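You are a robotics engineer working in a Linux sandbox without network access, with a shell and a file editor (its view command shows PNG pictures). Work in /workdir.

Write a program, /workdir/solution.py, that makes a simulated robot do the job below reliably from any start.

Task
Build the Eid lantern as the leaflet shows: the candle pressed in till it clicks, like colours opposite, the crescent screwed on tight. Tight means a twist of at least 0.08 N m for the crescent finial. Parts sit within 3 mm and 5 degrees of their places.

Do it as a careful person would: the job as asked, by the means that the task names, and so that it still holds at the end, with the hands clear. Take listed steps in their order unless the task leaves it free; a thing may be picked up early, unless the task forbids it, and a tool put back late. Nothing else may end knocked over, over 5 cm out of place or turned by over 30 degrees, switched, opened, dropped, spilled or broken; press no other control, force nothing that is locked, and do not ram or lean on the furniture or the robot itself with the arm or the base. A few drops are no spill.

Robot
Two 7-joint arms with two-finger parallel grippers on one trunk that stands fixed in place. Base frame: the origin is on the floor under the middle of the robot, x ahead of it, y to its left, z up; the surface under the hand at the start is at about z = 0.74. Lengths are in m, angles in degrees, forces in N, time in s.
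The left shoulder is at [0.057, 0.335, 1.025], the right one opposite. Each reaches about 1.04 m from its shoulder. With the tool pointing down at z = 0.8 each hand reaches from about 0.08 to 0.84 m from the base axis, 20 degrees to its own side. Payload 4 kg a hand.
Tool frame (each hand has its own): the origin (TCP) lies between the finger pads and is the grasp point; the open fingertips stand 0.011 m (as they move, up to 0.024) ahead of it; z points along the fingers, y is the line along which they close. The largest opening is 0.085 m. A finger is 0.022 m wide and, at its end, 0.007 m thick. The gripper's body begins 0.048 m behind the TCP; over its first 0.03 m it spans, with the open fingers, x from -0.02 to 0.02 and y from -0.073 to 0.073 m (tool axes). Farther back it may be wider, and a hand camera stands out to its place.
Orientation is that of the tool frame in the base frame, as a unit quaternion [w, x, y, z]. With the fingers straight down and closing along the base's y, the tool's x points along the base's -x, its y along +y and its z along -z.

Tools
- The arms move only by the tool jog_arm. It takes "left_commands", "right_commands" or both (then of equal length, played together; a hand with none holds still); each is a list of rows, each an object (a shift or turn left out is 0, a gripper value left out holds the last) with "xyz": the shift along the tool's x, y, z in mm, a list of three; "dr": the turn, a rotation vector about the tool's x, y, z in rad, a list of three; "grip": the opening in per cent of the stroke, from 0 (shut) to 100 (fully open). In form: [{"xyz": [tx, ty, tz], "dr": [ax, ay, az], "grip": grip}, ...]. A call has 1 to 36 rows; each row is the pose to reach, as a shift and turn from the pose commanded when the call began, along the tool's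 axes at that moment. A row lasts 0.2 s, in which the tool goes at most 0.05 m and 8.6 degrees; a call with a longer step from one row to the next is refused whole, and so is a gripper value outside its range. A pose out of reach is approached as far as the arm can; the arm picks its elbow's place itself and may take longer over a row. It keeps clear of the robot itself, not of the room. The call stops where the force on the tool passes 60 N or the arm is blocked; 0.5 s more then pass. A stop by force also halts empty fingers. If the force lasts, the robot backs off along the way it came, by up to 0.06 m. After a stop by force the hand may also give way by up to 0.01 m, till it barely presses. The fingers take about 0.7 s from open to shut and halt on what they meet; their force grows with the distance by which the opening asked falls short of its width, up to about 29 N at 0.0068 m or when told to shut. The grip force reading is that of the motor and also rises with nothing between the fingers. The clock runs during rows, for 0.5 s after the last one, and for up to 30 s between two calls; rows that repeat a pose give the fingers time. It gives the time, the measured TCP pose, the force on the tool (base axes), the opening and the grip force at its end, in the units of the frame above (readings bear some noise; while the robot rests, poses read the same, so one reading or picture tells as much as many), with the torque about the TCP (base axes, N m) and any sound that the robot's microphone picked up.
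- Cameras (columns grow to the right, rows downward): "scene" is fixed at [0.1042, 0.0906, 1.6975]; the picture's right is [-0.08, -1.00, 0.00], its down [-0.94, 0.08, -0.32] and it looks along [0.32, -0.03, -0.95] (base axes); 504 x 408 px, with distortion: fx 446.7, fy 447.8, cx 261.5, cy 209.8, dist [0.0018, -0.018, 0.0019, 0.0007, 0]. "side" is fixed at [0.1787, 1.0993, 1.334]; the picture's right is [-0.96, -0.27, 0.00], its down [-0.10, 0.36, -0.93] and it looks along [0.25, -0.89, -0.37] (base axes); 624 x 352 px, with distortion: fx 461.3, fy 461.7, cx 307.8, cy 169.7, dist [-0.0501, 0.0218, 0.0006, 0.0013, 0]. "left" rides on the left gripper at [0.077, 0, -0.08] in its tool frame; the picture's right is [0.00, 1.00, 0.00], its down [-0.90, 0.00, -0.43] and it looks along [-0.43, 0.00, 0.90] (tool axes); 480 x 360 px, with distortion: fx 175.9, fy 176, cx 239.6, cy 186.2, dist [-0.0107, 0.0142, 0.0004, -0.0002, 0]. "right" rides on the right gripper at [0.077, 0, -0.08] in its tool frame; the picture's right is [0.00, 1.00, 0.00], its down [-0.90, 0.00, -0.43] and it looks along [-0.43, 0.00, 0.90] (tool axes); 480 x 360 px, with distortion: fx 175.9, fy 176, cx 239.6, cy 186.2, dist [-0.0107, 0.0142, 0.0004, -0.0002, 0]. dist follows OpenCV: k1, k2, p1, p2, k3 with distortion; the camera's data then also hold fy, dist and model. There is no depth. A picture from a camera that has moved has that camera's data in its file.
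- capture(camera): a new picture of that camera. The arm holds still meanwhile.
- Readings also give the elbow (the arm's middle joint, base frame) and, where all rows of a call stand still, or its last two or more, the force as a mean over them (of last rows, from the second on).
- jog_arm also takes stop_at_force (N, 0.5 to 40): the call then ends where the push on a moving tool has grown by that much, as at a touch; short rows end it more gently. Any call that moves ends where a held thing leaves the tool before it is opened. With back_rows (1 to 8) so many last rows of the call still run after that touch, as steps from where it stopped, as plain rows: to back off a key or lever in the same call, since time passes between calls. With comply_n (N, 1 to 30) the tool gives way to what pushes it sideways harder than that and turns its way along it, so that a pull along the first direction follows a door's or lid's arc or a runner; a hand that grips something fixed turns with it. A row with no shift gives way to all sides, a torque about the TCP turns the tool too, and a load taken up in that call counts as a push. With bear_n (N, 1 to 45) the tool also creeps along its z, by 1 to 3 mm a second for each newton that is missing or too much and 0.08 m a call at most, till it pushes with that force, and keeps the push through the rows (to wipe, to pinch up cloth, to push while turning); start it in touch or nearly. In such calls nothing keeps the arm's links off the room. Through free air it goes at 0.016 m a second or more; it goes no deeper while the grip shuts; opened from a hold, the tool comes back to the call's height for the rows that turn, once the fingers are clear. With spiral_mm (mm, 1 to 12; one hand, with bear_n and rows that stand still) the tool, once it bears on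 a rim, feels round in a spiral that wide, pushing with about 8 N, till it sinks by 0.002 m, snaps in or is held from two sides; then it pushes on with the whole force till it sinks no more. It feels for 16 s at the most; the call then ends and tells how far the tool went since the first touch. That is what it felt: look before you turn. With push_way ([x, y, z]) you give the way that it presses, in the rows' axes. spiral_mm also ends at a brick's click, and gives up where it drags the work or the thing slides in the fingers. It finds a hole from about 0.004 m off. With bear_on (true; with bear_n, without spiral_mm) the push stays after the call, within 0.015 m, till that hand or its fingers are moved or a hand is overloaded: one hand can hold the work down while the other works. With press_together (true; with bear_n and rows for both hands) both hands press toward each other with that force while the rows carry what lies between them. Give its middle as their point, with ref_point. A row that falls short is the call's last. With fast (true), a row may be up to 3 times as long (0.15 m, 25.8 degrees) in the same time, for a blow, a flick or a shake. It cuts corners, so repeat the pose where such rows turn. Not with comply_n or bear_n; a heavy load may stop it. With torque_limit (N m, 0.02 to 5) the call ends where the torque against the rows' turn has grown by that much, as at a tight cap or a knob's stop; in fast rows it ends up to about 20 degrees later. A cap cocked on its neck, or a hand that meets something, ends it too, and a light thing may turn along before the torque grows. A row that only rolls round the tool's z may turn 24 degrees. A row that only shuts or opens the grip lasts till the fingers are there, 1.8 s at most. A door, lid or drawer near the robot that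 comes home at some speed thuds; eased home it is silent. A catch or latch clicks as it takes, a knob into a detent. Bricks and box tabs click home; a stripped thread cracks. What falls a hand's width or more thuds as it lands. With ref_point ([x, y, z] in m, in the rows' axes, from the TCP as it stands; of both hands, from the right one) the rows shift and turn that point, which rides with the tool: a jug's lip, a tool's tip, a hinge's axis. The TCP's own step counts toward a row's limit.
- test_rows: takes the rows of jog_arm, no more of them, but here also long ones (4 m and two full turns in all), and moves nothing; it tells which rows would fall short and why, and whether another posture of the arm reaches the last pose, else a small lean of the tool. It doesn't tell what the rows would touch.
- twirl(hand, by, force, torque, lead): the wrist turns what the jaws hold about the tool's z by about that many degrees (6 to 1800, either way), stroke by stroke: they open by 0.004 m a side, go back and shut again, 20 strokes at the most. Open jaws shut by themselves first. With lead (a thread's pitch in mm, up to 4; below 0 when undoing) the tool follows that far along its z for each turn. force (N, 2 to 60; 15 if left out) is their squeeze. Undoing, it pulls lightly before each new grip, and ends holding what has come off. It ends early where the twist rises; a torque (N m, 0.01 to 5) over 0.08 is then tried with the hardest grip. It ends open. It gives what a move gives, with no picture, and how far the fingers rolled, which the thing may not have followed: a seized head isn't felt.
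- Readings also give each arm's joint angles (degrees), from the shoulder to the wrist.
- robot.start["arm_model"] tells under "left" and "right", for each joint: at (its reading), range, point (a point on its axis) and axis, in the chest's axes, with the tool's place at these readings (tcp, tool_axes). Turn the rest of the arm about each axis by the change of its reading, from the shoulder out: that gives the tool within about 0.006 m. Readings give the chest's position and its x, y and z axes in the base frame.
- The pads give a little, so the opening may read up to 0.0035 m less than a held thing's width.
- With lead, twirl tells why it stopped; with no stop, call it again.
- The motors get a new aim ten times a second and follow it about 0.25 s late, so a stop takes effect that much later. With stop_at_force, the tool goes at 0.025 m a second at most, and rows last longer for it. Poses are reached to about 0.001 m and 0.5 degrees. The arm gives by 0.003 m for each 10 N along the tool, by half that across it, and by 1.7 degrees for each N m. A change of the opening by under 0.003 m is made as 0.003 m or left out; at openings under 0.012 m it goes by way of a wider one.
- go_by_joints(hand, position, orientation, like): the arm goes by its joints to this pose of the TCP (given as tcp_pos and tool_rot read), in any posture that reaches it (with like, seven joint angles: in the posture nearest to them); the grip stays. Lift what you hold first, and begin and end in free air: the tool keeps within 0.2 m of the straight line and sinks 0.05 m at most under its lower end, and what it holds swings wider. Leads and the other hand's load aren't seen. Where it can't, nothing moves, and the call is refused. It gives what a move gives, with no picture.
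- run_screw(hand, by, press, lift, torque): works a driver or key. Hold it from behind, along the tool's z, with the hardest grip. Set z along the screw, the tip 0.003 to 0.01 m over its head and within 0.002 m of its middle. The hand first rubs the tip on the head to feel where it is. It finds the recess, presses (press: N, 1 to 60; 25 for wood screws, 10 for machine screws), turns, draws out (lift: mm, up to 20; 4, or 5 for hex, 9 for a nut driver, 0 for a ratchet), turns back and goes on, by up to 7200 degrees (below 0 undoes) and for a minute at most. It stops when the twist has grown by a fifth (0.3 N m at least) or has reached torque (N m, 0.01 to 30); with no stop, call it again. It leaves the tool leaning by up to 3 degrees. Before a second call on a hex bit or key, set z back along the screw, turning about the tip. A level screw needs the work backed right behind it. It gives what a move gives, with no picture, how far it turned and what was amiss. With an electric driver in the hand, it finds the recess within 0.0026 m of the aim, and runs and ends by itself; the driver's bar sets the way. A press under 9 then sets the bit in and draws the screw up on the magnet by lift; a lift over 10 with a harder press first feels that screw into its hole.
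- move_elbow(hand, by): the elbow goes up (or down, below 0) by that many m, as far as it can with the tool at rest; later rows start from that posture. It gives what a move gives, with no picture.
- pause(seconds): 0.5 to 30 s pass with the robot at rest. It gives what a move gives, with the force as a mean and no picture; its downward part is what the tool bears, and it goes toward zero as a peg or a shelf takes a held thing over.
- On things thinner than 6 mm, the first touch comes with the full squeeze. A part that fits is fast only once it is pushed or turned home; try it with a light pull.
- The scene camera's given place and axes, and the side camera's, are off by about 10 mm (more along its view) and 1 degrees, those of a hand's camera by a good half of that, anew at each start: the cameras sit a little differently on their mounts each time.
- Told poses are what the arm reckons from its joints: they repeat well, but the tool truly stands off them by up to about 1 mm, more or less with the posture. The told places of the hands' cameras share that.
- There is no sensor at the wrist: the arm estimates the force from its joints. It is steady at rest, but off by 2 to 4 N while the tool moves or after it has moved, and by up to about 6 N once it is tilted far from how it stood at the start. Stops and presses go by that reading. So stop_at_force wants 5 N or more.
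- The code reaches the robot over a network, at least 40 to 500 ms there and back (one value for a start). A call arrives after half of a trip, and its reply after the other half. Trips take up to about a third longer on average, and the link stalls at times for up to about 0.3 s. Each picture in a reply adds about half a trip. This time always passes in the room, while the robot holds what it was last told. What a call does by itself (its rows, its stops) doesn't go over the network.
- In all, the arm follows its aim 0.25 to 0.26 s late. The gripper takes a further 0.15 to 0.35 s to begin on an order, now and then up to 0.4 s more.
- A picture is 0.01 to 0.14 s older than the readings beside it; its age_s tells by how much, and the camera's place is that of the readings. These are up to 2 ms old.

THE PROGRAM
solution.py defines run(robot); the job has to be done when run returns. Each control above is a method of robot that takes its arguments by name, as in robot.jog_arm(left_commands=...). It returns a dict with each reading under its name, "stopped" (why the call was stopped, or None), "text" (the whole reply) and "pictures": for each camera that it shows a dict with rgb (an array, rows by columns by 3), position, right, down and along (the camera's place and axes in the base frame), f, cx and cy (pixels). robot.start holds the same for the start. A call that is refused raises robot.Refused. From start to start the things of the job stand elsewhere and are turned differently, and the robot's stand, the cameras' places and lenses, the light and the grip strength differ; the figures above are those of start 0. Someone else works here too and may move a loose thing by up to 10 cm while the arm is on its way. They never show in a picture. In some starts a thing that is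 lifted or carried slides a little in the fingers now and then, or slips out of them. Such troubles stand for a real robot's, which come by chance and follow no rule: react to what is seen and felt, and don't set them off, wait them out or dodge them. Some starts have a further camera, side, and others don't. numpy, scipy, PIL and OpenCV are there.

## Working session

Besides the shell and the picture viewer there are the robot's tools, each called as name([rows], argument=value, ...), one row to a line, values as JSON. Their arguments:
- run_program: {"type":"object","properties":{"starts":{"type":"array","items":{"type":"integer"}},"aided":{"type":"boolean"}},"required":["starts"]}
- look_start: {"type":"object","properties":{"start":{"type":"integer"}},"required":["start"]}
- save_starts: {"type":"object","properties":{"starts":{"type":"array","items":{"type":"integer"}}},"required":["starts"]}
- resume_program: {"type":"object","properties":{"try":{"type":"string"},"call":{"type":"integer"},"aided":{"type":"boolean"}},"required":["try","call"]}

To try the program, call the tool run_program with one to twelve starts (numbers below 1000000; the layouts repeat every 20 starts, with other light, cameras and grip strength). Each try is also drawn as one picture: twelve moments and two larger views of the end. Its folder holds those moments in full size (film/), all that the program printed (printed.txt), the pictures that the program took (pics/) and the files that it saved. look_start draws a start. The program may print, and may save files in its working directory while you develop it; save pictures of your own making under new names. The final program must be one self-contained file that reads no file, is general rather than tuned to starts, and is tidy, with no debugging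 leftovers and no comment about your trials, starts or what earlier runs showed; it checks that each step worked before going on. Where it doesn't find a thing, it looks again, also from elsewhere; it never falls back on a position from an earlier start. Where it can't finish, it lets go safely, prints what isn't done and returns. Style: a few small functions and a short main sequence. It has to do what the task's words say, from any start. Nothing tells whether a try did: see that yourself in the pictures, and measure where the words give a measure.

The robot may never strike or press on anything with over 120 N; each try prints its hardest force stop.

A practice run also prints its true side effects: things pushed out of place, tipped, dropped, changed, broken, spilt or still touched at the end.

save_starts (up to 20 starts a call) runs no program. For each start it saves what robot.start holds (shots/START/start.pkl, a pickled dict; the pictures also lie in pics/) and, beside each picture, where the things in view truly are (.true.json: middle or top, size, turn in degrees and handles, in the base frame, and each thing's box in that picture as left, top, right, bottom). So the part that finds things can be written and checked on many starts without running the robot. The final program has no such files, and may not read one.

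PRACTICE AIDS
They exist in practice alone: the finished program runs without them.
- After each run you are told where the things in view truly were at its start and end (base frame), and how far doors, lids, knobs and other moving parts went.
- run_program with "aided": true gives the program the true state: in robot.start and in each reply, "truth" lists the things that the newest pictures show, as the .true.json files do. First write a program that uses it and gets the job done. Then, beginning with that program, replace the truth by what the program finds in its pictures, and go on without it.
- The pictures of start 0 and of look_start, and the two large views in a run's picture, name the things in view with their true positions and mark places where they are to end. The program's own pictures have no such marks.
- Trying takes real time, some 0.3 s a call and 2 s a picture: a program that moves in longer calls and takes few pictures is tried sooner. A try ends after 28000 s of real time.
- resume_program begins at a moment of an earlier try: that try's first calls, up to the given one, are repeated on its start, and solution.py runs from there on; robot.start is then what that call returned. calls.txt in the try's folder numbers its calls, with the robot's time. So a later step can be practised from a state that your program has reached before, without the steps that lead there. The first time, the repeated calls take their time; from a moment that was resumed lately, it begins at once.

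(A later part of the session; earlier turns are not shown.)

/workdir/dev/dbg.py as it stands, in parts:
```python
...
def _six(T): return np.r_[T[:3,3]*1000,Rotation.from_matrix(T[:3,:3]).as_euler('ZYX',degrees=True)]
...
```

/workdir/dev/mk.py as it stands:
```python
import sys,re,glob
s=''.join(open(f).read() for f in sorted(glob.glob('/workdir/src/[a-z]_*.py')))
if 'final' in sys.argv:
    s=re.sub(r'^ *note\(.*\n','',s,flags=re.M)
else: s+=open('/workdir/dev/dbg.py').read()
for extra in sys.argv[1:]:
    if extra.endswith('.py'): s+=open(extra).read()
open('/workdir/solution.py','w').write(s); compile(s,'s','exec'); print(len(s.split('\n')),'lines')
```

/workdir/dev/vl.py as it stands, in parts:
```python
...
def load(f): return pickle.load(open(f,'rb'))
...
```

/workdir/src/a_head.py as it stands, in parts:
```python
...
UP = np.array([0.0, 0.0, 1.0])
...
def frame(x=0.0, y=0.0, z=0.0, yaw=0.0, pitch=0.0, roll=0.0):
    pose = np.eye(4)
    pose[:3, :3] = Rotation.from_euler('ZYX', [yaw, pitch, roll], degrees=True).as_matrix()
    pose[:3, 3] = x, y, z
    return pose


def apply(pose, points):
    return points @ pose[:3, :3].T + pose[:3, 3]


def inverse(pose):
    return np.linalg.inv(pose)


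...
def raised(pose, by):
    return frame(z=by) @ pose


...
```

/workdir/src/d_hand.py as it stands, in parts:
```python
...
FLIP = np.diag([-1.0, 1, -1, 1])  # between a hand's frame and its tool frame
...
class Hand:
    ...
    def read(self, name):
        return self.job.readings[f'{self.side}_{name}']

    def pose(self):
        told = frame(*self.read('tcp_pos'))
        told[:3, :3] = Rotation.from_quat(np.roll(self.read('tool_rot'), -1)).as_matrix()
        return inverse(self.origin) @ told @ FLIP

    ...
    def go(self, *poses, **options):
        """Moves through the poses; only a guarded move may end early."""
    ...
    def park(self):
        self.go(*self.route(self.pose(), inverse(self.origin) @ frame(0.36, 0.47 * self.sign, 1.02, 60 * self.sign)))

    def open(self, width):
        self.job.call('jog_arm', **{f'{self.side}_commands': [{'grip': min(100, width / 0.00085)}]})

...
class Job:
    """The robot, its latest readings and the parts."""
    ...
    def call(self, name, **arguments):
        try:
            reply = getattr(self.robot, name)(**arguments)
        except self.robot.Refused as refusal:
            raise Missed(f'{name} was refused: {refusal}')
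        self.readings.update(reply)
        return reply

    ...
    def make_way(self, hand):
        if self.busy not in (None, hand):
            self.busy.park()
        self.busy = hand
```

View /workdir/runs/016_start7/film.png

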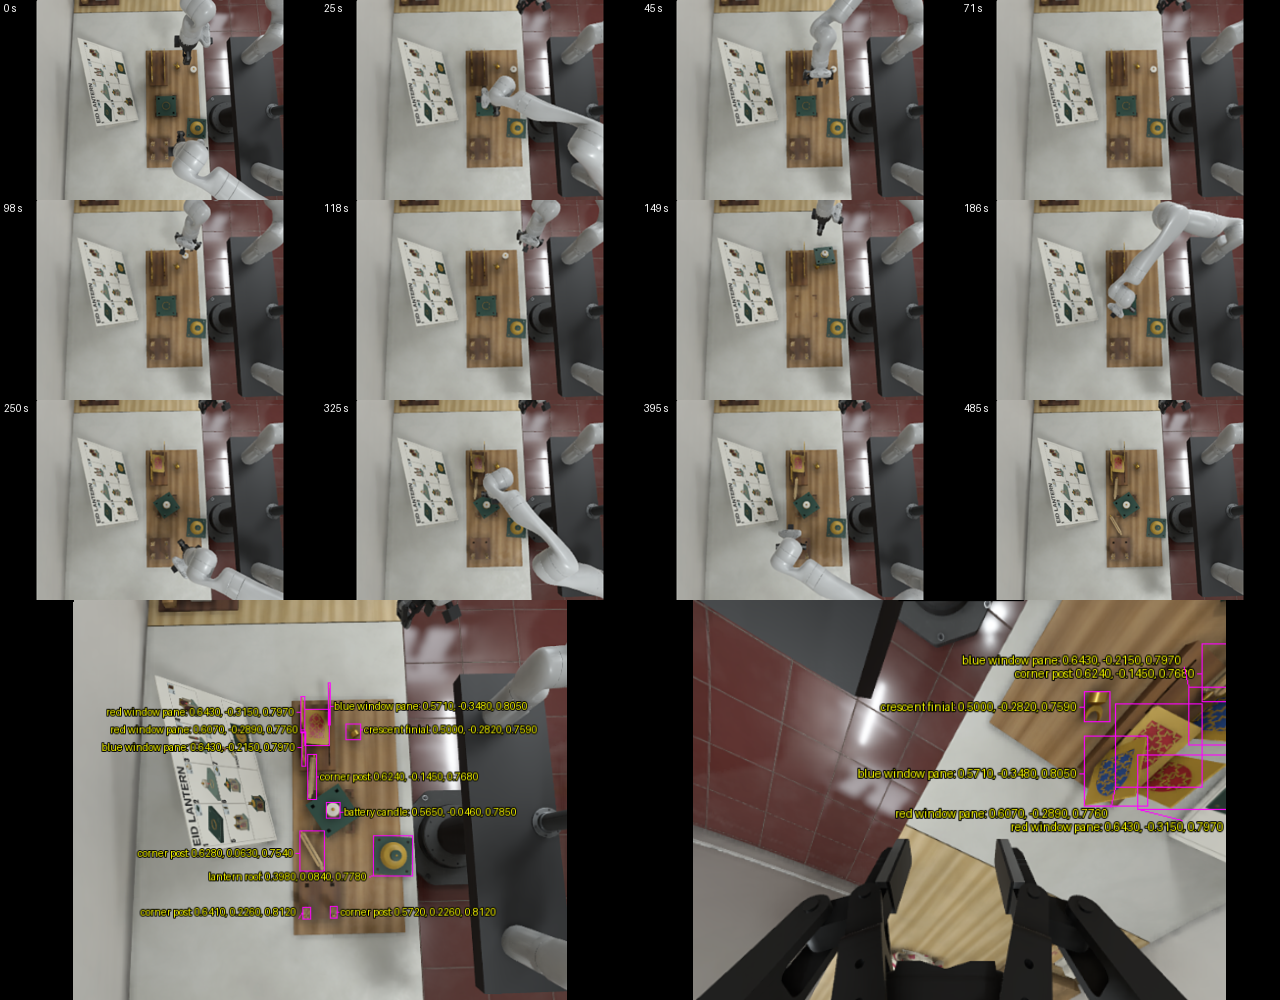

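```bash
cd /workdir && ls runs/016_start5 | head -20; sed -n '1,6p' runs/016_start5/calls.txt | cut -c1-300; grep -n "left the tool" runs/016_start5/calls.txt | cut -c1-400; python3 - <<'E'
import pickle
s=pickle.load(open('shots/0/start.pkl','rb'))
for side in ('left','right'):
    m=s['arm_model'][side]
    print(side, m if not isinstance(m,dict) else {k:(v if k!='joints' else [(j['at'],j['range']) for j in v]) for k,v in m.items()})
print(s.keys())
E
grep -v -E "^(right_|left|chest|the left tool)" runs/016_start5/printed.txt | cut -c1-170 | sed -n '19,42p'
```

```text
calls.txt
film
film.png
pics
printed.txt
solution.py
v001.pkl
v002.pkl
v003.pkl
v004.pkl
v005.pkl
v006.pkl
v007.pkl
v008.pkl
v009.pkl
v010.pkl
v011.pkl
v012.pkl
v013.pkl
v014.pkl
1 2.7 s jog_arm
2 5.5 s jog_arm
3 9.3 s jog_arm
4 9.5 s capture
5 12.0 s jog_arm
6 12.2 s capture
left {'at': [-30.89, 22.49, -57.37, 82.32, 18.94, 85.33, 154.01], 'range': [[-175.0, 175.0], [-126.0, 126.0], [-175.0, 175.0], [2.0, 145.0], [-175.0, 175.0], [-117.0, 117.0], [-175.0, 175.0]], 'point': [[0.06, 0.33, -0.1284], [0.0572, 0.3346, 0.0], [0.123, 0.3814, 0.1944], [0.1896, 0.4172, 0.3908], [0.3739, 0.3208, 0.376], [0.4687, 0.2744, 0.3674], [0.4688, 0.2744, 0.1999]], 'axis': [[0.0, 0.0, -1.0], [-0.5134, 0.8581, 0.0], [0.3283, 0.1964, 0.9239], [0.3909, 0.8622, -0.3222], [0.8961, -0.4365, -0.081], [0.438, 0.899, 0.0014], [0.0009, 0.0011, -1.0]], 'slides': [False, False, False, False, False, False, False], 'tcp': [0.4689, 0.2745, 0.0579], 'tool_axes': [[-1.0, -0.0003, -0.0009], [-0.0003, 1.0, 0.0011], [0.0009, 0.0011, -1.0]]}
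right {'at': [-16.02, 15.9, -48.76, 89.46, 12.09, 80.0, 146.33], 'range': [[-175.0, 175.0], [-126.0, 126.0], [-175.0, 175.0], [2.0, 145.0], [-175.0, 175.0], [-117.0, 117.0], [-175.0, 175.0]], 'point': [[0.06, -0.33, -0.1284], [0.0585, -0.3352, 0.0], [0.1122, -0.3572, 0.2023], [0.1643, -0.3678, 0.406], [0.3318, -0.2484, 0.3715], [0.4185, -0.1903, 0.3534], [0.4187, -0.19, 0.1859]], 'axis': [[0.0, 0.0, 1.0], [0.2759, 0.9612, 0.0], [-0.2634, 0.0756, -0.9617], [-0.5132, 0.8331, 0.206], [-0.8193, -0.5471, 0.1716], [-0.5554, 0.8316, -0.0003], [-0.0019, -0.001, 1.0]], 'slides': [False, False, False, False, False, False, False], 'tcp': [0.419, -0.1899, 0.0439], 'tool_axes': [[-1.0, -0.0012, -0.0019], [-0.0012, 1.0, 0.001], [0.0019, 0.001, -1.0]]}
dict_keys(['stopped', 'text', 'time', 'left_tcp_pos', 'left_tool_rot', 'left_contact_force', 'left_torque', 'left_opening', 'left_finger_force', 'left_joint angles', 'left_elbow', 'right_tcp_pos', 'right_tool_rot', 'right_contact_force', 'right_torque', 'right_opening', 'right_finger_force', 'right_joint angles', 'right_elbow', 'chest position', 'chest axes', 'pictures', 'arm_model'])
  63 #16 survey 0 candle 0.785 [-36.5 -179.6 746.0 -4.5 0.0 0.0] 
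  63 #16 survey 0 finial 0.603 [-157.0 1.2 759.0 -139.1 0.0 90.0] 
  68 #17 survey 1 finial 0.624 [-163.3 14.5 746.0 125.8 0.0 0.0] 
  74 #18 survey 2 finial 0.669 [-157.7 -0.9 759.0 -139.7 0.0 90.0] 
  87 #20 tilted 0.803 [-36.5 -179.9 745.8 -1.0 -0.5 1.1] 
  87 #20 inspect candle 0.805 [-36.6 -180.2 746.0 -1.7 0.0 0.0]  TRUE [-36.0 -180.0 764.0] y-134.0 t0
  87 #20 plan candle right 11.4 [-181.7 15.0 0.0] [-0.0 -0.0 0.8 -120.0 15.0 0.0] True 
  96 #21 at grip 0.695 [0.1 0.4 0.0 0.1 0.0 0.0] 
  98 #21 gripped 0.0376 [0.7 -0.0 -0.2 -0.0 0.0 -0.0] 
 102 #22 hold 0.783 0.783 [-0.0 0.8 -2.5 0.0 0.0 -0.0]  TRUE [0.0 1.0 815.0] y-73.0 t1
 102 #22 base now 0.865 [0.3 -0.1 0.0 -0.1 0.0 0.0] 
 104 #22 near [0.1 0.4 10.8 0.4 -0.1 0.1]  TRUE [0.0 0.0 797.0] y-72.0 t1
 106 #22 lowered [-0.8 0.5 -2.2 -0.0 0.0 -0.3] stopped in row 2 (right hand): force True 
 119 #24 inspect post 0.5 [4.2 205.5 762.0 0.0 0.0 0.0]  TRUE [5.0 205.0 812.0] y-90.0 t0
 125 #24 plan post right 15 [-90.0 0.0 0.0] [0.0 -0.0 0.9 -90.1 0.0 0.0] True 
 134 #25 at grip 0.489 [1.5 -0.2 0.0 0.0 0.0 0.0] 
 136 #25 gripped 0.016 [-0.0 -1.2 -0.2 0.0 0.0 0.0] 
 139 #26 hold 0.679 0.493 [-0.4 0.0 -0.5 0.0 0.0 0.0]  TRUE [41.0 -41.0 854.0] y-90.0 t0
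 139 #26 base now 0.871 [0.4 -0.2 0.0 -0.1 0.0 0.0] 
 140 #26 near [-0.0 0.3 18.9 0.2 -0.2 0.3]  TRUE [42.0 -41.0 835.0] y-90.0 t0
 143 #26 lowered [0.1 -0.2 0.1 -0.3 -0.2 -0.2] stopped in row 2 (right hand): force False 
 154 #28 inspect post 0.585 [74.2 205.5 762.0 0.0 0.0 0.0]  TRUE [75.0 205.0 812.0] y-90.0 t0
 154 #28 plan post left 15 [90.0 0.0 0.0] [-0.0 -0.0 0.9 89.9 0.0 0.0] True 
 163 #29 at grip 0.615 [-0.3 -0.1 0.0 0.2 0.0 0.0] 
```

View /workdir/runs/016_start5/film.png

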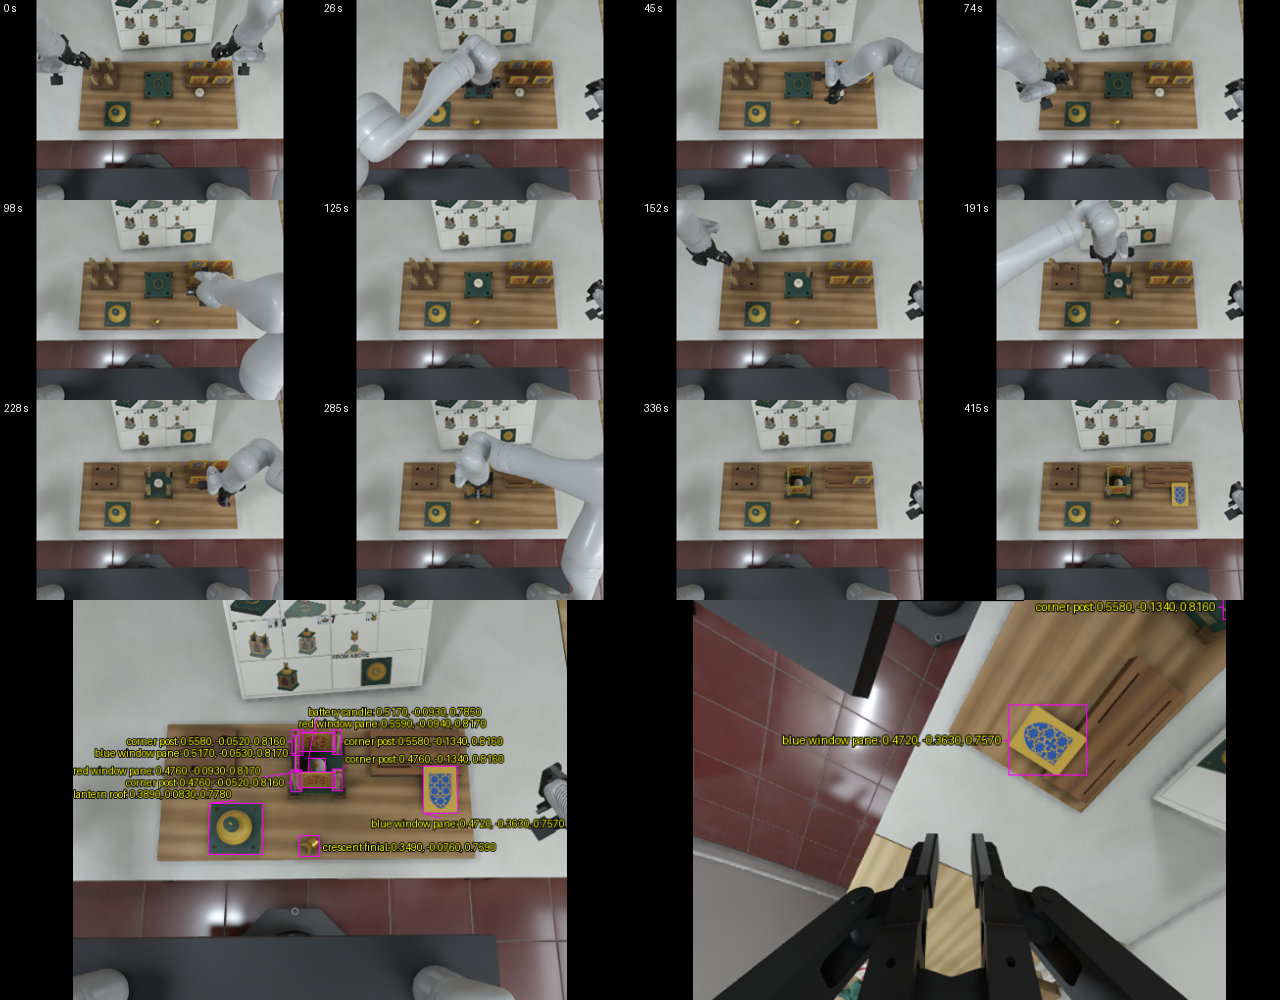

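```bash
cd /workdir && cat > dev/x_track.py <<'E'

def run(robot):
    job=Job(robot); out=open('log.txt','w')
    for h in job.hands: h.park()
    for hand,yaw,x,y in ((job.hands[0],90,-0.08,-0.05),(job.hands[1],-90,0.05,0.0),(job.hands[0],180,0.05,0.05)):
        job.make_way(hand)
        P=frame(x,y,0.96,yaw)
        hand.go(raised(P,0.06),P)
        cmd=[None]
        def mv(dz,dx=0,dy=0,n=1,tag='',**o):
            # relative commands in tool axes
            before=hand.pose()
            rows=[{'xyz':[dx,dy,-dz]}]*n
            r=job.call('jog_arm',**{hand.side+'_commands':rows},**o)
            cmd[0]=cmd[0]@FLIP@frame(dx/1000,dy/1000,-dz/1000)@FLIP
            e=inverse(cmd[0])@hand.pose()
            print(hand.side,tag,dz,dx,dy,n,o,'err',np.round(_six(e),2),'tip',np.round(1000*(apply(e,-0.105*UP)+0.105*UP)[:2],2),'q',hand.read('joint angles'),'F',hand.read('contact_force'),r['stopped'],file=out)
        cmd[0]=hand.pose()
        mv(0); mv(0,n=4)
        for k in range(3):
            mv(-20,stop_at_force=15); mv(0); mv(20); mv(0)
        for k in range(8): mv(-3,stop_at_force=15)
        mv(24)
        for k in range(8): mv(-3)
        mv(24)
        for k in range(5): mv(0,0.5)
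        for k in range(5): mv(0,-0.5)
        for k in range(5): mv(0,0,0.5)
        for k in range(5): mv(0,0,-0.5)
    print(job.readings['text'],file=out)
    out.close()
E
python3 dev/mk.py dev/x_track.py
```

```text
960 lines
```

run_program(starts=[1], aided=true)

```text
start 1: the program ran to its end; ended at 152 s after 163 calls; force stops 0; side effects: none; picture: runs/017_start1/film.png
truly, at the start (base frame, m): corner post middle [0.422, 0.177, 0.812], turned -90.0 degrees; corner post middle [0.422, 0.112, 0.812], turned -90.0 degrees; corner post middle [0.492, 0.177, 0.812], turned -90.0 degrees; corner post middle [0.492, 0.112, 0.812], turned -90.0 degrees; red window pane middle [0.422, -0.263, 0.797], turned -90.0 degrees; blue window pane middle [0.422, -0.363, 0.797], turned -90.0 degrees; red window pane middle [0.492, -0.363, 0.797], turned -90.0 degrees; blue window pane middle [0.492, -0.263, 0.797], turned -90.0 degrees; lantern roof middle [0.281, 0.06, 0.778], turned 86.0 degrees; battery candle middle [0.26, -0.284, 0.764], turned -62.0 degrees; crescent finial middle [0.268, -0.149, 0.759], turned 16.0 degrees; leaflet middle [0.698, -0.105, 0.873], turned -102.0 degrees; lantern base middle [0.417, -0.093, 0.759], turned -90.0 degrees; lantern jig middle [0.377, -0.093, 0.751], turned -90.0 degrees
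truly, at the end (base frame, m): corner post middle [0.422, 0.177, 0.812], turned -90.0 degrees; corner post middle [0.422, 0.112, 0.812], turned -90.0 degrees; corner post middle [0.492, 0.177, 0.812], turned -90.0 degrees; corner post middle [0.492, 0.112, 0.812], turned -90.0 degrees; red window pane middle [0.422, -0.263, 0.797], turned -90.0 degrees; blue window pane middle [0.422, -0.363, 0.797], turned -90.0 degrees; red window pane middle [0.492, -0.363, 0.797], turned -90.0 degrees; blue window pane middle [0.492, -0.263, 0.797], turned -90.0 degrees; lantern roof middle [0.281, 0.06, 0.778], turned 86.0 degrees; battery candle middle [0.26, -0.284, 0.764], turned -62.0 degrees; crescent finial middle [0.268, -0.149, 0.759], turned 16.0 degrees; leaflet middle [0.698, -0.105, 0.873], turned -102.0 degrees; lantern base middle [0.417, -0.093, 0.759], turned -90.0 degrees; lantern jig middle [0.377, -0.093, 0.751], turned -90.0 degrees
```

```bash
cd /workdir && sed -E "s/\{'stop_at_force': 15\}/G/; s/ +/ /g; s/ None//" runs/017_start1/log.txt | awk 'NR<=52' | cut -c1-165; tail -22 runs/017_start1/log.txt
```

```text
left 0 0 0 1 {} err [ 0.3 0.2 -0.4 -0. 0.08 0.08] tip [0.15 0.35] q [36.4, 32.8, -19.5, 79.7, 11.1, 69.5, 33.3] F [-0.8, -0.3, -0.2]
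left 0 0 0 4 {} err [ 0.3 0.1 -0.4 -0. 0.08 0.08] tip [0.15 0.25] q [36.4, 32.8, -19.5, 79.7, 11.1, 69.5, 33.3] F [-0.6, -0.4, -0.2]
left -20 0 0 1 G err [ 0.27 0.07 -0.9 -0. 0.08 0.08] tip [0.12 0.22] q [36.5, 33.9, -19.3, 81.8, 11.5, 66.4, 32.9] F [0.2, 0.0, -0.6]
left 0 0 0 1 {} err [ 0.17 0.17 -0.4 -0. 0.08 0.08] tip [0.02 0.32] q [36.5, 33.8, -19.3, 81.8, 11.5, 66.4, 32.9] F [0.2, 0.1, -0.4]
left 20 0 0 1 {} err [ 0.6 0.1 -1.1 -0. 0.08 0.08] tip [0.45 0.25] q [36.3, 32.8, -19.6, 79.8, 11.1, 69.3, 33.3] F [-2.1, 0.6, -0.6]
left 0 0 0 1 {} err [ 0.5 -0.2 -1. -0. 0.08 0.08] tip [ 0.35 -0.05] q [36.3, 32.8, -19.6, 79.7, 11.1, 69.4, 33.3] F [-2.2, 0.6, -0.8]
left -20 0 0 1 G err [ 0.37 -0.63 -0.7 -0. 0.08 0.08] tip [ 0.22 -0.48] q [36.4, 33.9, -19.3, 81.7, 11.6, 66.4, 32.9] F [-0.6, 1.6, 0.7]
left 0 0 0 1 {} err [ 0.37 -0.53 -0.2 -0. 0.08 0.08] tip [ 0.22 -0.38] q [36.4, 33.9, -19.3, 81.7, 11.5, 66.4, 32.9] F [-0.5, 1.5, 0.7]
left 20 0 0 1 {} err [ 0.7 -0.2 -0.4 -0. 0.16 -0. ] tip [ 0.4 -0.2] q [36.3, 32.7, -19.6, 79.8, 11.1, 69.4, 33.3] F [-0.8, -0.1, -1.8]
left 0 0 0 1 {} err [ 0.6 -0.1 -0.9 -0. 0.16 -0. ] tip [ 0.3 -0.1] q [36.3, 32.8, -19.6, 79.8, 11.1, 69.4, 33.3] F [-0.8, 0.0, -1.8]
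left -20 0 0 1 G err [ 0.47 -0.43 -0.7 -0. 0.16 -0. ] tip [ 0.17 -0.43] q [36.4, 33.9, -19.4, 81.7, 11.6, 66.4, 32.9] F [-1.2, -0.8, 0.9]
left 0 0 0 1 {} err [ 0.47 -0.43 -0.2 -0. 0.16 -0. ] tip [ 0.18 -0.43] q [36.4, 33.9, -19.4, 81.7, 11.6, 66.4, 32.9] F [-1.3, -0.6, 0.8]
left 20 0 0 1 {} err [ 0.8 -0.1 -1.1 -0. 0.16 -0. ] tip [ 0.5 -0.1] q [36.2, 32.7, -19.7, 79.9, 11.1, 69.3, 33.3] F [-0.2, -0.1, -2.0]
left 0 0 0 1 {} err [ 0.6 -0.2 -1.4 -0. 0.16 -0. ] tip [ 0.3 -0.2] q [36.3, 32.8, -19.7, 79.8, 11.2, 69.3, 33.3] F [-0.1, -0.2, -1.9]
left -3 0 0 1 G err [ 0.7 -0.3 -0.8 -0. 0.16 -0. ] tip [ 0.4 -0.3] q [36.3, 32.9, -19.6, 80.1, 11.2, 69.0, 33.2] F [-0.6, 0.1, -1.3]
left -3 0 0 1 G err [ 0.49 -0.31 -1.2 -0. 0.16 -0. ] tip [ 0.19 -0.31] q [36.3, 33.1, -19.6, 80.4, 11.3, 68.5, 33.1] F [-1.0, 0.6, 0.2]
left -3 0 0 1 G err [ 0.49 -0.31 -1.1 -0. 0.16 -0. ] tip [ 0.19 -0.31] q [36.3, 33.3, -19.6, 80.7, 11.4, 68.0, 33.1] F [-0.9, -0.2, 0.1]
left -3 0 0 1 G err [ 0.28 -0.62 -0.6 -0. 0.16 -0. ] tip [-0.01 -0.62] q [36.3, 33.5, -19.5, 80.9, 11.4, 67.6, 33.0] F [-1.3, 0.0, -0.1]
left -3 0 0 1 G err [ 0.28 -0.42 -1.5 -0. 0.16 -0. ] tip [-0.02 -0.42] q [36.4, 33.7, -19.5, 81.2, 11.5, 67.1, 32.9] F [-1.5, 0.1, -0.1]
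left -3 0 0 1 G err [ 0.77 -0.02 -1. -0. 0.16 -0. ] tip [ 0.48 -0.03] q [36.3, 33.7, -19.5, 81.7, 11.6, 66.6, 32.9] F [-1.8, -0.4, -0.3]
left -3 0 0 1 G err [ 0.17 -0.13 -1.3 -0. 0.16 -0. ] tip [-0.13 -0.13] q [36.4, 34.0, -19.4, 81.8, 11.7, 66.2, 32.8] F [-1.9, -0.8, 0.1]
left -3 0 0 1 G err [ 0.27 -0.03 -0.6 -0. 0.16 -0. ] tip [-0.03 -0.03] q [36.4, 34.1, -19.4, 82.1, 11.7, 65.8, 32.7] F [-1.8, -0.9, -0.2]
left 24 0 0 1 {} err [ 0.6 -0.2 -0.8 -0. 0.16 -0. ] tip [ 0.3 -0.2] q [36.2, 32.7, -19.7, 79.8, 11.2, 69.4, 33.2] F [-0.1, -0.5, -1.5]
left -3 0 0 1 {} err [ 0.39 -0.1 -1.1 -0. 0.16 -0. ] tip [ 0.1 -0.11] q [36.3, 33.0, -19.7, 80.1, 11.3, 69.0, 33.2] F [-0.5, -0.6, -1.2]
left -3 0 0 1 {} err [ 0.29 -0.11 -1.5 -0. 0.16 -0. ] tip [-0.01 -0.11] q [36.3, 33.2, -19.6, 80.4, 11.3, 68.4, 33.1] F [-1.0, -0.1, -0.9]
left -3 0 0 1 {} err [ 0.29 -0.11 -0.5 -0. 0.16 -0. ] tip [-0.01 -0.11] q [36.3, 33.3, -19.6, 80.6, 11.4, 68.1, 33.0] F [-0.8, 0.3, 0.0]
left -3 0 0 1 {} err [ 0.58 0.08 -0.9 -0. 0.16 -0. ] tip [0.28 0.08] q [36.3, 33.5, -19.6, 81.0, 11.5, 67.6, 33.0] F [-0.4, 1.0, -0.6]
left -3 0 0 1 {} err [ 0.08 -0.32 -0.3 -0. 0.16 -0. ] tip [-0.22 -0.32] q [36.3, 33.6, -19.6, 81.2, 11.5, 67.2, 32.9] F [-0.5, 1.1, -0.6]
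left -3 0 0 1 {} err [ 0.17 -0.23 -0.8 -0. 0.16 -0. ] tip [-0.12 -0.23] q [36.4, 33.8, -19.5, 81.5, 11.6, 66.7, 32.8] F [-0.9, 1.0, -0.7]
left -3 0 0 1 {} err [ 0.07 -0.13 -1.1 -0. 0.16 -0. ] tip [-0.23 -0.13] q [36.4, 34.0, -19.5, 81.9, 11.7, 66.2, 32.7] F [-1.4, 1.5, -0.3]
left -3 0 0 1 {} err [ 0.27 -0.03 -0.3 -0. 0.16 -0. ] tip [-0.03 -0.03] q [36.4, 34.1, -19.4, 82.1, 11.7, 65.8, 32.7] F [-1.3, 1.4, 0.4]
left 24 0 0 1 {} err [ 0.2 0.1 -0.4 -0. 0.16 -0. ] tip [-0.1 0.1] q [36.2, 32.8, -19.8, 79.8, 11.2, 69.4, 33.2] F [0.1, 0.5, -2.0]
left 0 0.5 0 1 {} err [ 0.8 0.1 -0.5 -0. 0.16 -0. ] tip [0.5 0.1] q [36.3, 32.8, -19.8, 79.7, 11.2, 69.5, 33.2] F [0.1, 0.5, -2.2]
left 0 0.5 0 1 {} err [ 0.3 -0.4 -0.8 -0. 0.16 -0. ] tip [ 0. -0.4] q [36.3, 32.9, -19.8, 79.5, 11.2, 69.5, 33.2] F [-0.1, 0.6, -1.7]
left 0 0.5 0 1 {} err [ 0.9 -0.4 -0.9 -0. 0.16 -0. ] tip [ 0.6 -0.4] q [36.3, 32.9, -19.8, 79.5, 11.2, 69.5, 33.2] F [0.0, 0.7, -1.6]
left 0 0.5 0 1 {} err [-0. 0.09 -0.8 -0.16 0.16 -0. ] tip [-0.3 0.09] q [36.5, 33.0, -19.8, 79.3, 11.3, 69.6, 33.0] F [-0.2, 0.9, -1.3]
left 0 0.5 0 1 {} err [ 0.6 -0.01 -0.9 -0. 0.16 -0. ] tip [ 0.3 -0.01] q [36.5, 33.0, -19.8, 79.4, 11.3, 69.6, 33.0] F [-0.3, 1.0, -1.4]
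left 0 -0.5 0 1 {} err [ 0.1 -0.01 -0.8 -0. 0.16 -0. ] tip [-0.2 -0.01] q [36.5, 33.0, -19.8, 79.4, 11.3, 69.6, 33.0] F [-0.3, 1.0, -1.5]
left 0 -0.5 0 1 {} err [ 0.4 0.4 -0.7 -0. 0.16 -0. ] tip [0.1 0.4] q [36.4, 32.9, -19.8, 79.6, 11.2, 69.5, 33.0] F [-0.2, 0.3, -0.9]
left 0 -0.5 0 1 {} err [ 0.6 -0.5 -0.3 -0. 0.16 -0. ] tip [ 0.3 -0.5] q [36.3, 32.9, -19.8, 79.5, 11.2, 69.5, 33.2] F [-0.3, 0.5, -1.3]
left 0 -0.5 0 1 {} err [ 0. -0.4 -0.5 -0. 0.16 -0. ] tip [-0.3 -0.4] q [36.3, 32.9, -19.8, 79.5, 11.2, 69.5, 33.1] F [-0.5, 0.3, -1.2]
left 0 -0.5 0 1 {} err [ 0.3 0.1 -0.8 -0. 0.16 -0. ] tip [0. 0.1] q [36.2, 32.8, -19.8, 79.8, 11.2, 69.4, 33.2] F [-0.4, 0.3, -1.3]
left 0 0 0.5 1 {} err [ 0.3 -0.4 -0.8 -0. 0.16 -0. ] tip [ 0. -0.4] q [36.3, 32.8, -19.8, 79.7, 11.2, 69.4, 33.2] F [-0.4, 0.4, -1.2]
left 0 0 0.5 1 {} err [ 0.3 -0.9 -0.8 -0. 0.16 -0. ] tip [ 0. -0.9] q [36.3, 32.8, -19.8, 79.7, 11.2, 69.4, 33.2] F [-0.2, 0.5, -1.2]
left 0 0 0.5 1 {} err [ 0.8 -0.1 -0.7 -0. 0.16 -0. ] tip [ 0.5 -0.1] q [36.3, 32.6, -19.8, 80.0, 11.2, 69.3, 33.1] F [-0.2, 0.3, -0.9]
left 0 0 0.5 1 {} err [ 0.7 -0.7 -0.7 -0. 0.16 -0. ] tip [ 0.4 -0.7] q [36.3, 32.6, -19.8, 80.0, 11.2, 69.3, 33.1] F [-0.2, 0.2, -0.7]
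left 0 0 0.5 1 {} err [ 0.19 -0. -0.9 -0.16 0.16 -0. ] tip [-0.11 -0. ] q [36.4, 32.6, -19.8, 80.1, 11.2, 69.3, 32.9] F [0.5, 0.2, -0.9]
left 0 0 -0.5 1 {} err [ 0.29 0.3 -0.8 -0. 0.16 -0. ] tip [-0. 0.3] q [36.4, 32.6, -19.8, 80.1, 11.2, 69.3, 33.0] F [0.6, 0.2, -0.9]
left 0 0 -0.5 1 {} err [ 0.8 -0.1 -0.6 -0. 0.16 -0. ] tip [ 0.5 -0.1] q [36.3, 32.6, -19.8, 80.0, 11.2, 69.3, 33.1] F [0.2, 0.2, -1.3]
left 0 0 -0.5 1 {} err [ 0.79 0.5 -0.8 -0. 0.16 -0. ] tip [0.5 0.5] q [36.3, 32.7, -19.8, 80.0, 11.2, 69.3, 33.1] F [0.2, 0.1, -1.2]
left 0 0 -0.5 1 {} err [ 0.4 -0.5 -0.7 -0. 0.16 -0. ] tip [ 0.1 -0.5] q [36.2, 32.8, -19.8, 79.7, 11.2, 69.4, 33.2] F [-0.8, 0.8, -0.7]
left 0 0 -0.5 1 {} err [ 0.4 0.1 -0.7 -0. 0.16 -0. ] tip [0.1 0.1] q [36.2, 32.8, -19.8, 79.8, 11.2, 69.4, 33.2] F [-0.8, 0.8, -0.9]
left  0 0 -0.5 1 {} err [-0.    0.2   0.1  -0.    0.11 -0.  ] tip [-0.21  0.2 ] q [37.3, 35.8, 12.1, 72.1, -7.6, 72.6, -25.0] F [0.2, 0.7, -1.0] None
left  0 0 -0.5 1 {} err [-0.8  -0.   -0.3  -0.    0.11 -0.  ] tip [-1.01 -0.  ] q [37.2, 35.9, 12.1, 72.0, -7.6, 72.7, -24.9] F [-0.3, 0.7, -1.3] None
time: 151.9
left_tcp_pos: [0.5299, 0.0494, 0.9618]
left_tool_rot: [0.002, 1.0, -0.002, 0.001]
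left_contact_force: [-0.3, 0.7, -1.3]
left_torque: [-0.01, -0.22, -0.03]
left_opening: 0.0852
left_finger_force: 0.1
left_joint angles: [37.2, 35.9, 12.1, 72.0, -7.6, 72.7, -24.9]
left_elbow: [0.2609, 0.185, 1.365]
right_tcp_pos: [0.3581, -0.4697, 1.0175]
right_tool_rot: [-0.002, 0.503, 0.864, 0.001]
right_contact_force: [1.0, 1.0, -1.1]
right_torque: [-0.23, 0.14, 0.25]
right_opening: 0.0852
right_finger_force: 0.1
right_joint angles: [-78.8, 12.8, -63.3, 105.2, 12.0, 69.5, 131.4]
right_elbow: [0.0683, -0.4179, 1.436]
left joints allow a turn about the tool's z of: [240.0, -180.0]
chest position: [-0.0001, -0.0, 1.0249]
chest axes: [[1.0, 0.0, 0.0], [0.0, 1.0, 0.0], [0.0, 0.0, 1.0]]
```

```bash
cd /workdir && cat > dev/x_track.py <<'E'

def run(robot):
    job=Job(robot); out=open('log.txt','w')
    for hand,yaw,x,y in ((job.hands[0],77,-0.08,0.15),):
        P=frame(x,y,0.99,yaw,3.3,1.2)
        hand.go(raised(P,0.06),P)
        cmd=[None]
        def mv(t=(0,0,0),d=(0,0,0),n=1,**o):
            rows=[{'xyz':list(t),'dr':list(np.radians(d))}]*n
            r=job.call('jog_arm',**{hand.side+'_commands':rows},**o)
            M=frame(*np.array(t)/1000); M[:3,:3]=Rotation.from_rotvec(np.radians(d)).as_matrix()
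            cmd[0]=cmd[0]@FLIP@M@FLIP
            e=inverse(cmd[0])@hand.pose()
            print(t,d,n,'err',np.round(_six(e),2),'q',hand.read('joint angles'),file=out)
        cmd[0]=hand.pose()
        for k in range(10): mv(d=(0.1,0,0))
        for k in range(6): mv(d=(0,0.2,0))
        for k in range(6): mv(d=(0,0,-0.2))
        for k in range(12): mv(t=(0.15,0,0))
        for k in range(4): mv(t=(0,0,20),d=(3.1,2.2,1.3)); mv(t=(0,0,-20),d=(-3.1,-2.2,-1.3))
    out.close()
E
python3 dev/mk.py dev/x_track.py
```

```text
950 lines
```

run_program(starts=[1], aided=true)

```text
start 1: the program ran to its end; ended at 36 s after 43 calls; force stops 0; side effects: none; picture: runs/018_start1/film.png
truly, at the start (base frame, m): corner post middle [0.422, 0.177, 0.812], turned -90.0 degrees; corner post middle [0.422, 0.112, 0.812], turned -90.0 degrees; corner post middle [0.492, 0.177, 0.812], turned -90.0 degrees; corner post middle [0.492, 0.112, 0.812], turned -90.0 degrees; red window pane middle [0.422, -0.263, 0.797], turned -90.0 degrees; blue window pane middle [0.422, -0.363, 0.797], turned -90.0 degrees; red window pane middle [0.492, -0.363, 0.797], turned -90.0 degrees; blue window pane middle [0.492, -0.263, 0.797], turned -90.0 degrees; lantern roof middle [0.281, 0.06, 0.778], turned 86.0 degrees; battery candle middle [0.26, -0.284, 0.764], turned -62.0 degrees; crescent finial middle [0.268, -0.149, 0.759], turned 16.0 degrees; leaflet middle [0.698, -0.105, 0.873], turned -102.0 degrees; lantern base middle [0.417, -0.093, 0.759], turned -90.0 degrees; lantern jig middle [0.377, -0.093, 0.751], turned -90.0 degrees
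truly, at the end (base frame, m): corner post middle [0.422, 0.177, 0.812], turned -90.0 degrees; corner post middle [0.422, 0.112, 0.812], turned -90.0 degrees; corner post middle [0.492, 0.177, 0.812], turned -90.0 degrees; corner post middle [0.492, 0.112, 0.812], turned -90.0 degrees; red window pane middle [0.422, -0.263, 0.797], turned -90.0 degrees; blue window pane middle [0.422, -0.363, 0.797], turned -90.0 degrees; red window pane middle [0.492, -0.363, 0.797], turned -90.0 degrees; blue window pane middle [0.492, -0.263, 0.797], turned -90.0 degrees; lantern roof middle [0.281, 0.06, 0.778], turned 86.0 degrees; battery candle middle [0.26, -0.284, 0.764], turned -62.0 degrees; crescent finial middle [0.268, -0.149, 0.759], turned 16.0 degrees; leaflet middle [0.698, -0.105, 0.873], turned -102.0 degrees; lantern base middle [0.417, -0.093, 0.759], turned -90.0 degrees; lantern jig middle [0.377, -0.093, 0.751], turned -90.0 degrees
```

```bash
cd /workdir && sed -E "s/ +/ /g" runs/018_start1/log.txt
```

```text
(0, 0, 0) (0.1, 0, 0) 1 err [ 0. -0.09 0.4 -0. 0.07 0.01] q [16.3, 14.5, -10.9, 100.8, -0.8, 65.2, 76.4]
(0, 0, 0) (0.1, 0, 0) 1 err [-0.01 -0.09 0.5 -0. 0.07 0.11] q [16.3, 14.5, -10.9, 100.8, -0.8, 65.2, 76.4]
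(0, 0, 0) (0.1, 0, 0) 1 err [ 0. -0.09 0.4 -0. 0.07 0.21] q [16.3, 14.6, -10.9, 100.8, -0.8, 65.2, 76.4]
(0, 0, 0) (0.1, 0, 0) 1 err [-0.1 -0.11 0.4 -0. 0.07 0.31] q [16.3, 14.6, -10.9, 100.8, -0.8, 65.2, 76.4]
(0, 0, 0) (0.1, 0, 0) 1 err [-0.11 -0.11 0.6 -0.11 0.16 -0.25] q [16.3, 14.0, -10.9, 101.4, -0.7, 64.4, 76.3]
(0, 0, 0) (0.1, 0, 0) 1 err [ 0.01 -0.51 0.11 -0.01 0.11 0.1 ] q [16.3, 14.3, -10.9, 101.2, -0.7, 64.6, 76.4]
(0, 0, 0) (0.1, 0, 0) 1 err [ 0.01 -0.51 0.11 -0.01 0.11 0.2 ] q [16.3, 14.3, -10.9, 101.2, -0.7, 64.6, 76.4]
(0, 0, 0) (0.1, 0, 0) 1 err [ 0.01 -0.51 0.1 -0.01 0.11 0.3 ] q [16.3, 14.3, -10.9, 101.2, -0.7, 64.6, 76.4]
(0, 0, 0) (0.1, 0, 0) 1 err [ 0.01 -0.51 0.1 -0.01 0.11 0.4 ] q [16.3, 14.3, -10.9, 101.2, -0.7, 64.6, 76.4]
(0, 0, 0) (0.1, 0, 0) 1 err [ 0.19 0.04 0.01 -0.03 0.14 0.09] q [16.3, 14.0, -10.9, 101.6, -0.7, 64.1, 76.3]
(0, 0, 0) (0, 0.2, 0) 1 err [ 0.11 0.34 0.31 -0.03 -0.06 0.09] q [16.3, 13.9, -10.9, 101.7, -0.7, 64.1, 76.3]
(0, 0, 0) (0, 0.2, 0) 1 err [ 0.11 0.43 -0.09 -0.03 0.05 -0.11] q [16.1, 13.8, -11.0, 102.0, -1.0, 63.7, 76.6]
(0, 0, 0) (0, 0.2, 0) 1 err [ 0.3 0.38 0.32 -0.03 0.27 0.09] q [15.7, 13.9, -11.0, 101.8, -1.5, 63.9, 77.2]
(0, 0, 0) (0, 0.2, 0) 1 err [ 0.32 0.38 0.12 -0.03 0.07 0.09] q [15.7, 13.9, -11.0, 101.8, -1.5, 63.9, 77.2]
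(0, 0, 0) (0, 0.2, 0) 1 err [ 0.31 0.38 0.22 -0.03 -0.13 0.09] q [15.7, 13.9, -11.0, 101.8, -1.5, 63.9, 77.2]
(0, 0, 0) (0, 0.2, 0) 1 err [ 0.2 0.46 0.11 0.03 0.03 -0.36] q [15.4, 13.6, -11.0, 102.3, -1.9, 63.3, 77.7]
(0, 0, 0) (0, 0, -0.2) 1 err [ 0.21 0.46 -0.09 -0.17 0.05 -0.2 ] q [15.4, 13.6, -11.0, 102.3, -1.9, 63.4, 77.7]
(0, 0, 0) (0, 0, -0.2) 1 err [ 0.41 0.5 -0.07 0.05 0.32 -0. ] q [15.2, 13.8, -10.9, 102.0, -2.3, 63.7, 77.6]
(0, 0, 0) (0, 0, -0.2) 1 err [ 0.17 0.55 0.21 -0.31 0.23 -0.07] q [15.3, 13.7, -11.0, 102.1, -2.1, 63.6, 77.6]
(0, 0, 0) (0, 0, -0.2) 1 err [ 0.17 0.55 0.21 -0.03 0.23 -0.09] q [15.3, 13.6, -10.9, 102.2, -2.2, 63.5, 77.1]
(0, 0, 0) (0, 0, -0.2) 1 err [ 0.17 0.55 0.31 -0.23 0.23 -0.09] q [15.3, 13.6, -10.9, 102.2, -2.2, 63.5, 77.2]
(0, 0, 0) (0, 0, -0.2) 1 err [ 0.18 0.55 0.11 0.14 0.23 -0.11] q [15.4, 13.6, -10.8, 102.2, -2.2, 63.5, 76.7]
(0.15, 0, 0) (0, 0, 0) 1 err [ 0.32 0.55 0.31 0.14 0.23 -0.11] q [15.4, 13.6, -10.8, 102.2, -2.2, 63.5, 76.7]
(0.15, 0, 0) (0, 0, 0) 1 err [ 0.57 0.57 0.32 0.14 0.23 -0.11] q [15.4, 13.6, -10.8, 102.2, -2.2, 63.5, 76.7]
(0.15, 0, 0) (0, 0, 0) 1 err [ 0.72 0.57 0.22 0.14 0.23 -0.11] q [15.4, 13.6, -10.8, 102.2, -2.2, 63.5, 76.7]
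(0.15, 0, 0) (0, 0, 0) 1 err [ 0.77 0.55 0.31 0.14 0.23 -0.11] q [15.4, 13.6, -10.8, 102.2, -2.2, 63.5, 76.7]
(0.15, 0, 0) (0, 0, 0) 1 err [-0.17 -0.08 0.23 0.14 0.23 -0.11] q [15.5, 13.7, -10.9, 102.1, -2.1, 63.5, 76.6]
(0.15, 0, 0) (0, 0, 0) 1 err [ 0.08 -0.06 0.14 0.14 0.23 -0.11] q [15.5, 13.7, -10.9, 102.1, -2.1, 63.5, 76.6]
(0.15, 0, 0) (0, 0, 0) 1 err [ 0.23 -0.06 0.24 0.14 0.23 -0.11] q [15.5, 13.7, -10.9, 102.1, -2.1, 63.5, 76.6]
(0.15, 0, 0) (0, 0, 0) 1 err [ 0.38 -0.06 0.24 0.14 0.23 -0.11] q [15.5, 13.7, -10.9, 102.1, -2.1, 63.5, 76.6]
(0.15, 0, 0) (0, 0, 0) 1 err [ 0.53 -0.06 0.24 0.14 0.23 -0.11] q [15.5, 13.7, -10.9, 102.1, -2.1, 63.5, 76.6]
(0.15, 0, 0) (0, 0, 0) 1 err [ 0.68 -0.06 0.24 0.14 0.23 -0.11] q [15.5, 13.7, -10.9, 102.1, -2.1, 63.5, 76.6]
(0.15, 0, 0) (0, 0, 0) 1 err [ 0.83 -0.06 0.24 0.14 0.23 -0.11] q [15.5, 13.7, -10.9, 102.1, -2.1, 63.5, 76.6]
(0.15, 0, 0) (0, 0, 0) 1 err [ 0.98 -0.06 0.24 0.14 0.23 -0.11] q [15.5, 13.7, -10.9, 102.1, -2.1, 63.5, 76.6]
(0, 0, 20) (3.1, 2.2, 1.3) 1 err [ 0.43 0.14 -0.24 0.26 -0.23 0.17] q [14.2, 13.0, -11.4, 107.4, -3.7, 55.7, 79.4]
(0, 0, -20) (-3.1, -2.2, -1.3) 1 err [ 0.98 0.05 0.24 -0.18 -0.09 -0.06] q [15.5, 13.6, -11.1, 102.2, -1.8, 63.6, 76.5]
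(0, 0, 20) (3.1, 2.2, 1.3) 1 err [ 0.04 0.35 0.23 -0.16 0. -0.08] q [13.7, 12.8, -11.6, 107.8, -3.9, 55.5, 80.2]
(0, 0, -20) (-3.1, -2.2, -1.3) 1 err [ 0.92 0.23 -0.57 0.14 0.15 -0.18] q [15.2, 13.3, -11.2, 102.7, -2.0, 63.1, 76.4]
(0, 0, 20) (3.1, 2.2, 1.3) 1 err [ 0.1 0.06 0.52 -0.15 -0.05 0.17] q [13.7, 12.8, -11.8, 107.7, -3.7, 55.8, 80.0]
(0, 0, -20) (-3.1, -2.2, -1.3) 1 err [ 0.39 0.65 0.28 -0.34 -0.09 -0.06] q [15.1, 13.3, -11.4, 102.6, -1.8, 63.5, 76.6]
(0, 0, 20) (3.1, 2.2, 1.3) 1 err [ 0.54 -0.15 0.86 -0.16 -0.14 0.1 ] q [13.4, 12.6, -11.9, 107.9, -3.8, 55.7, 80.1]
(0, 0, -20) (-3.1, -2.2, -1.3) 1 err [ 0.53 0.17 0.09 -0.34 0.14 -0.16] q [14.7, 13.2, -11.6, 102.9, -2.0, 63.3, 76.9]
```

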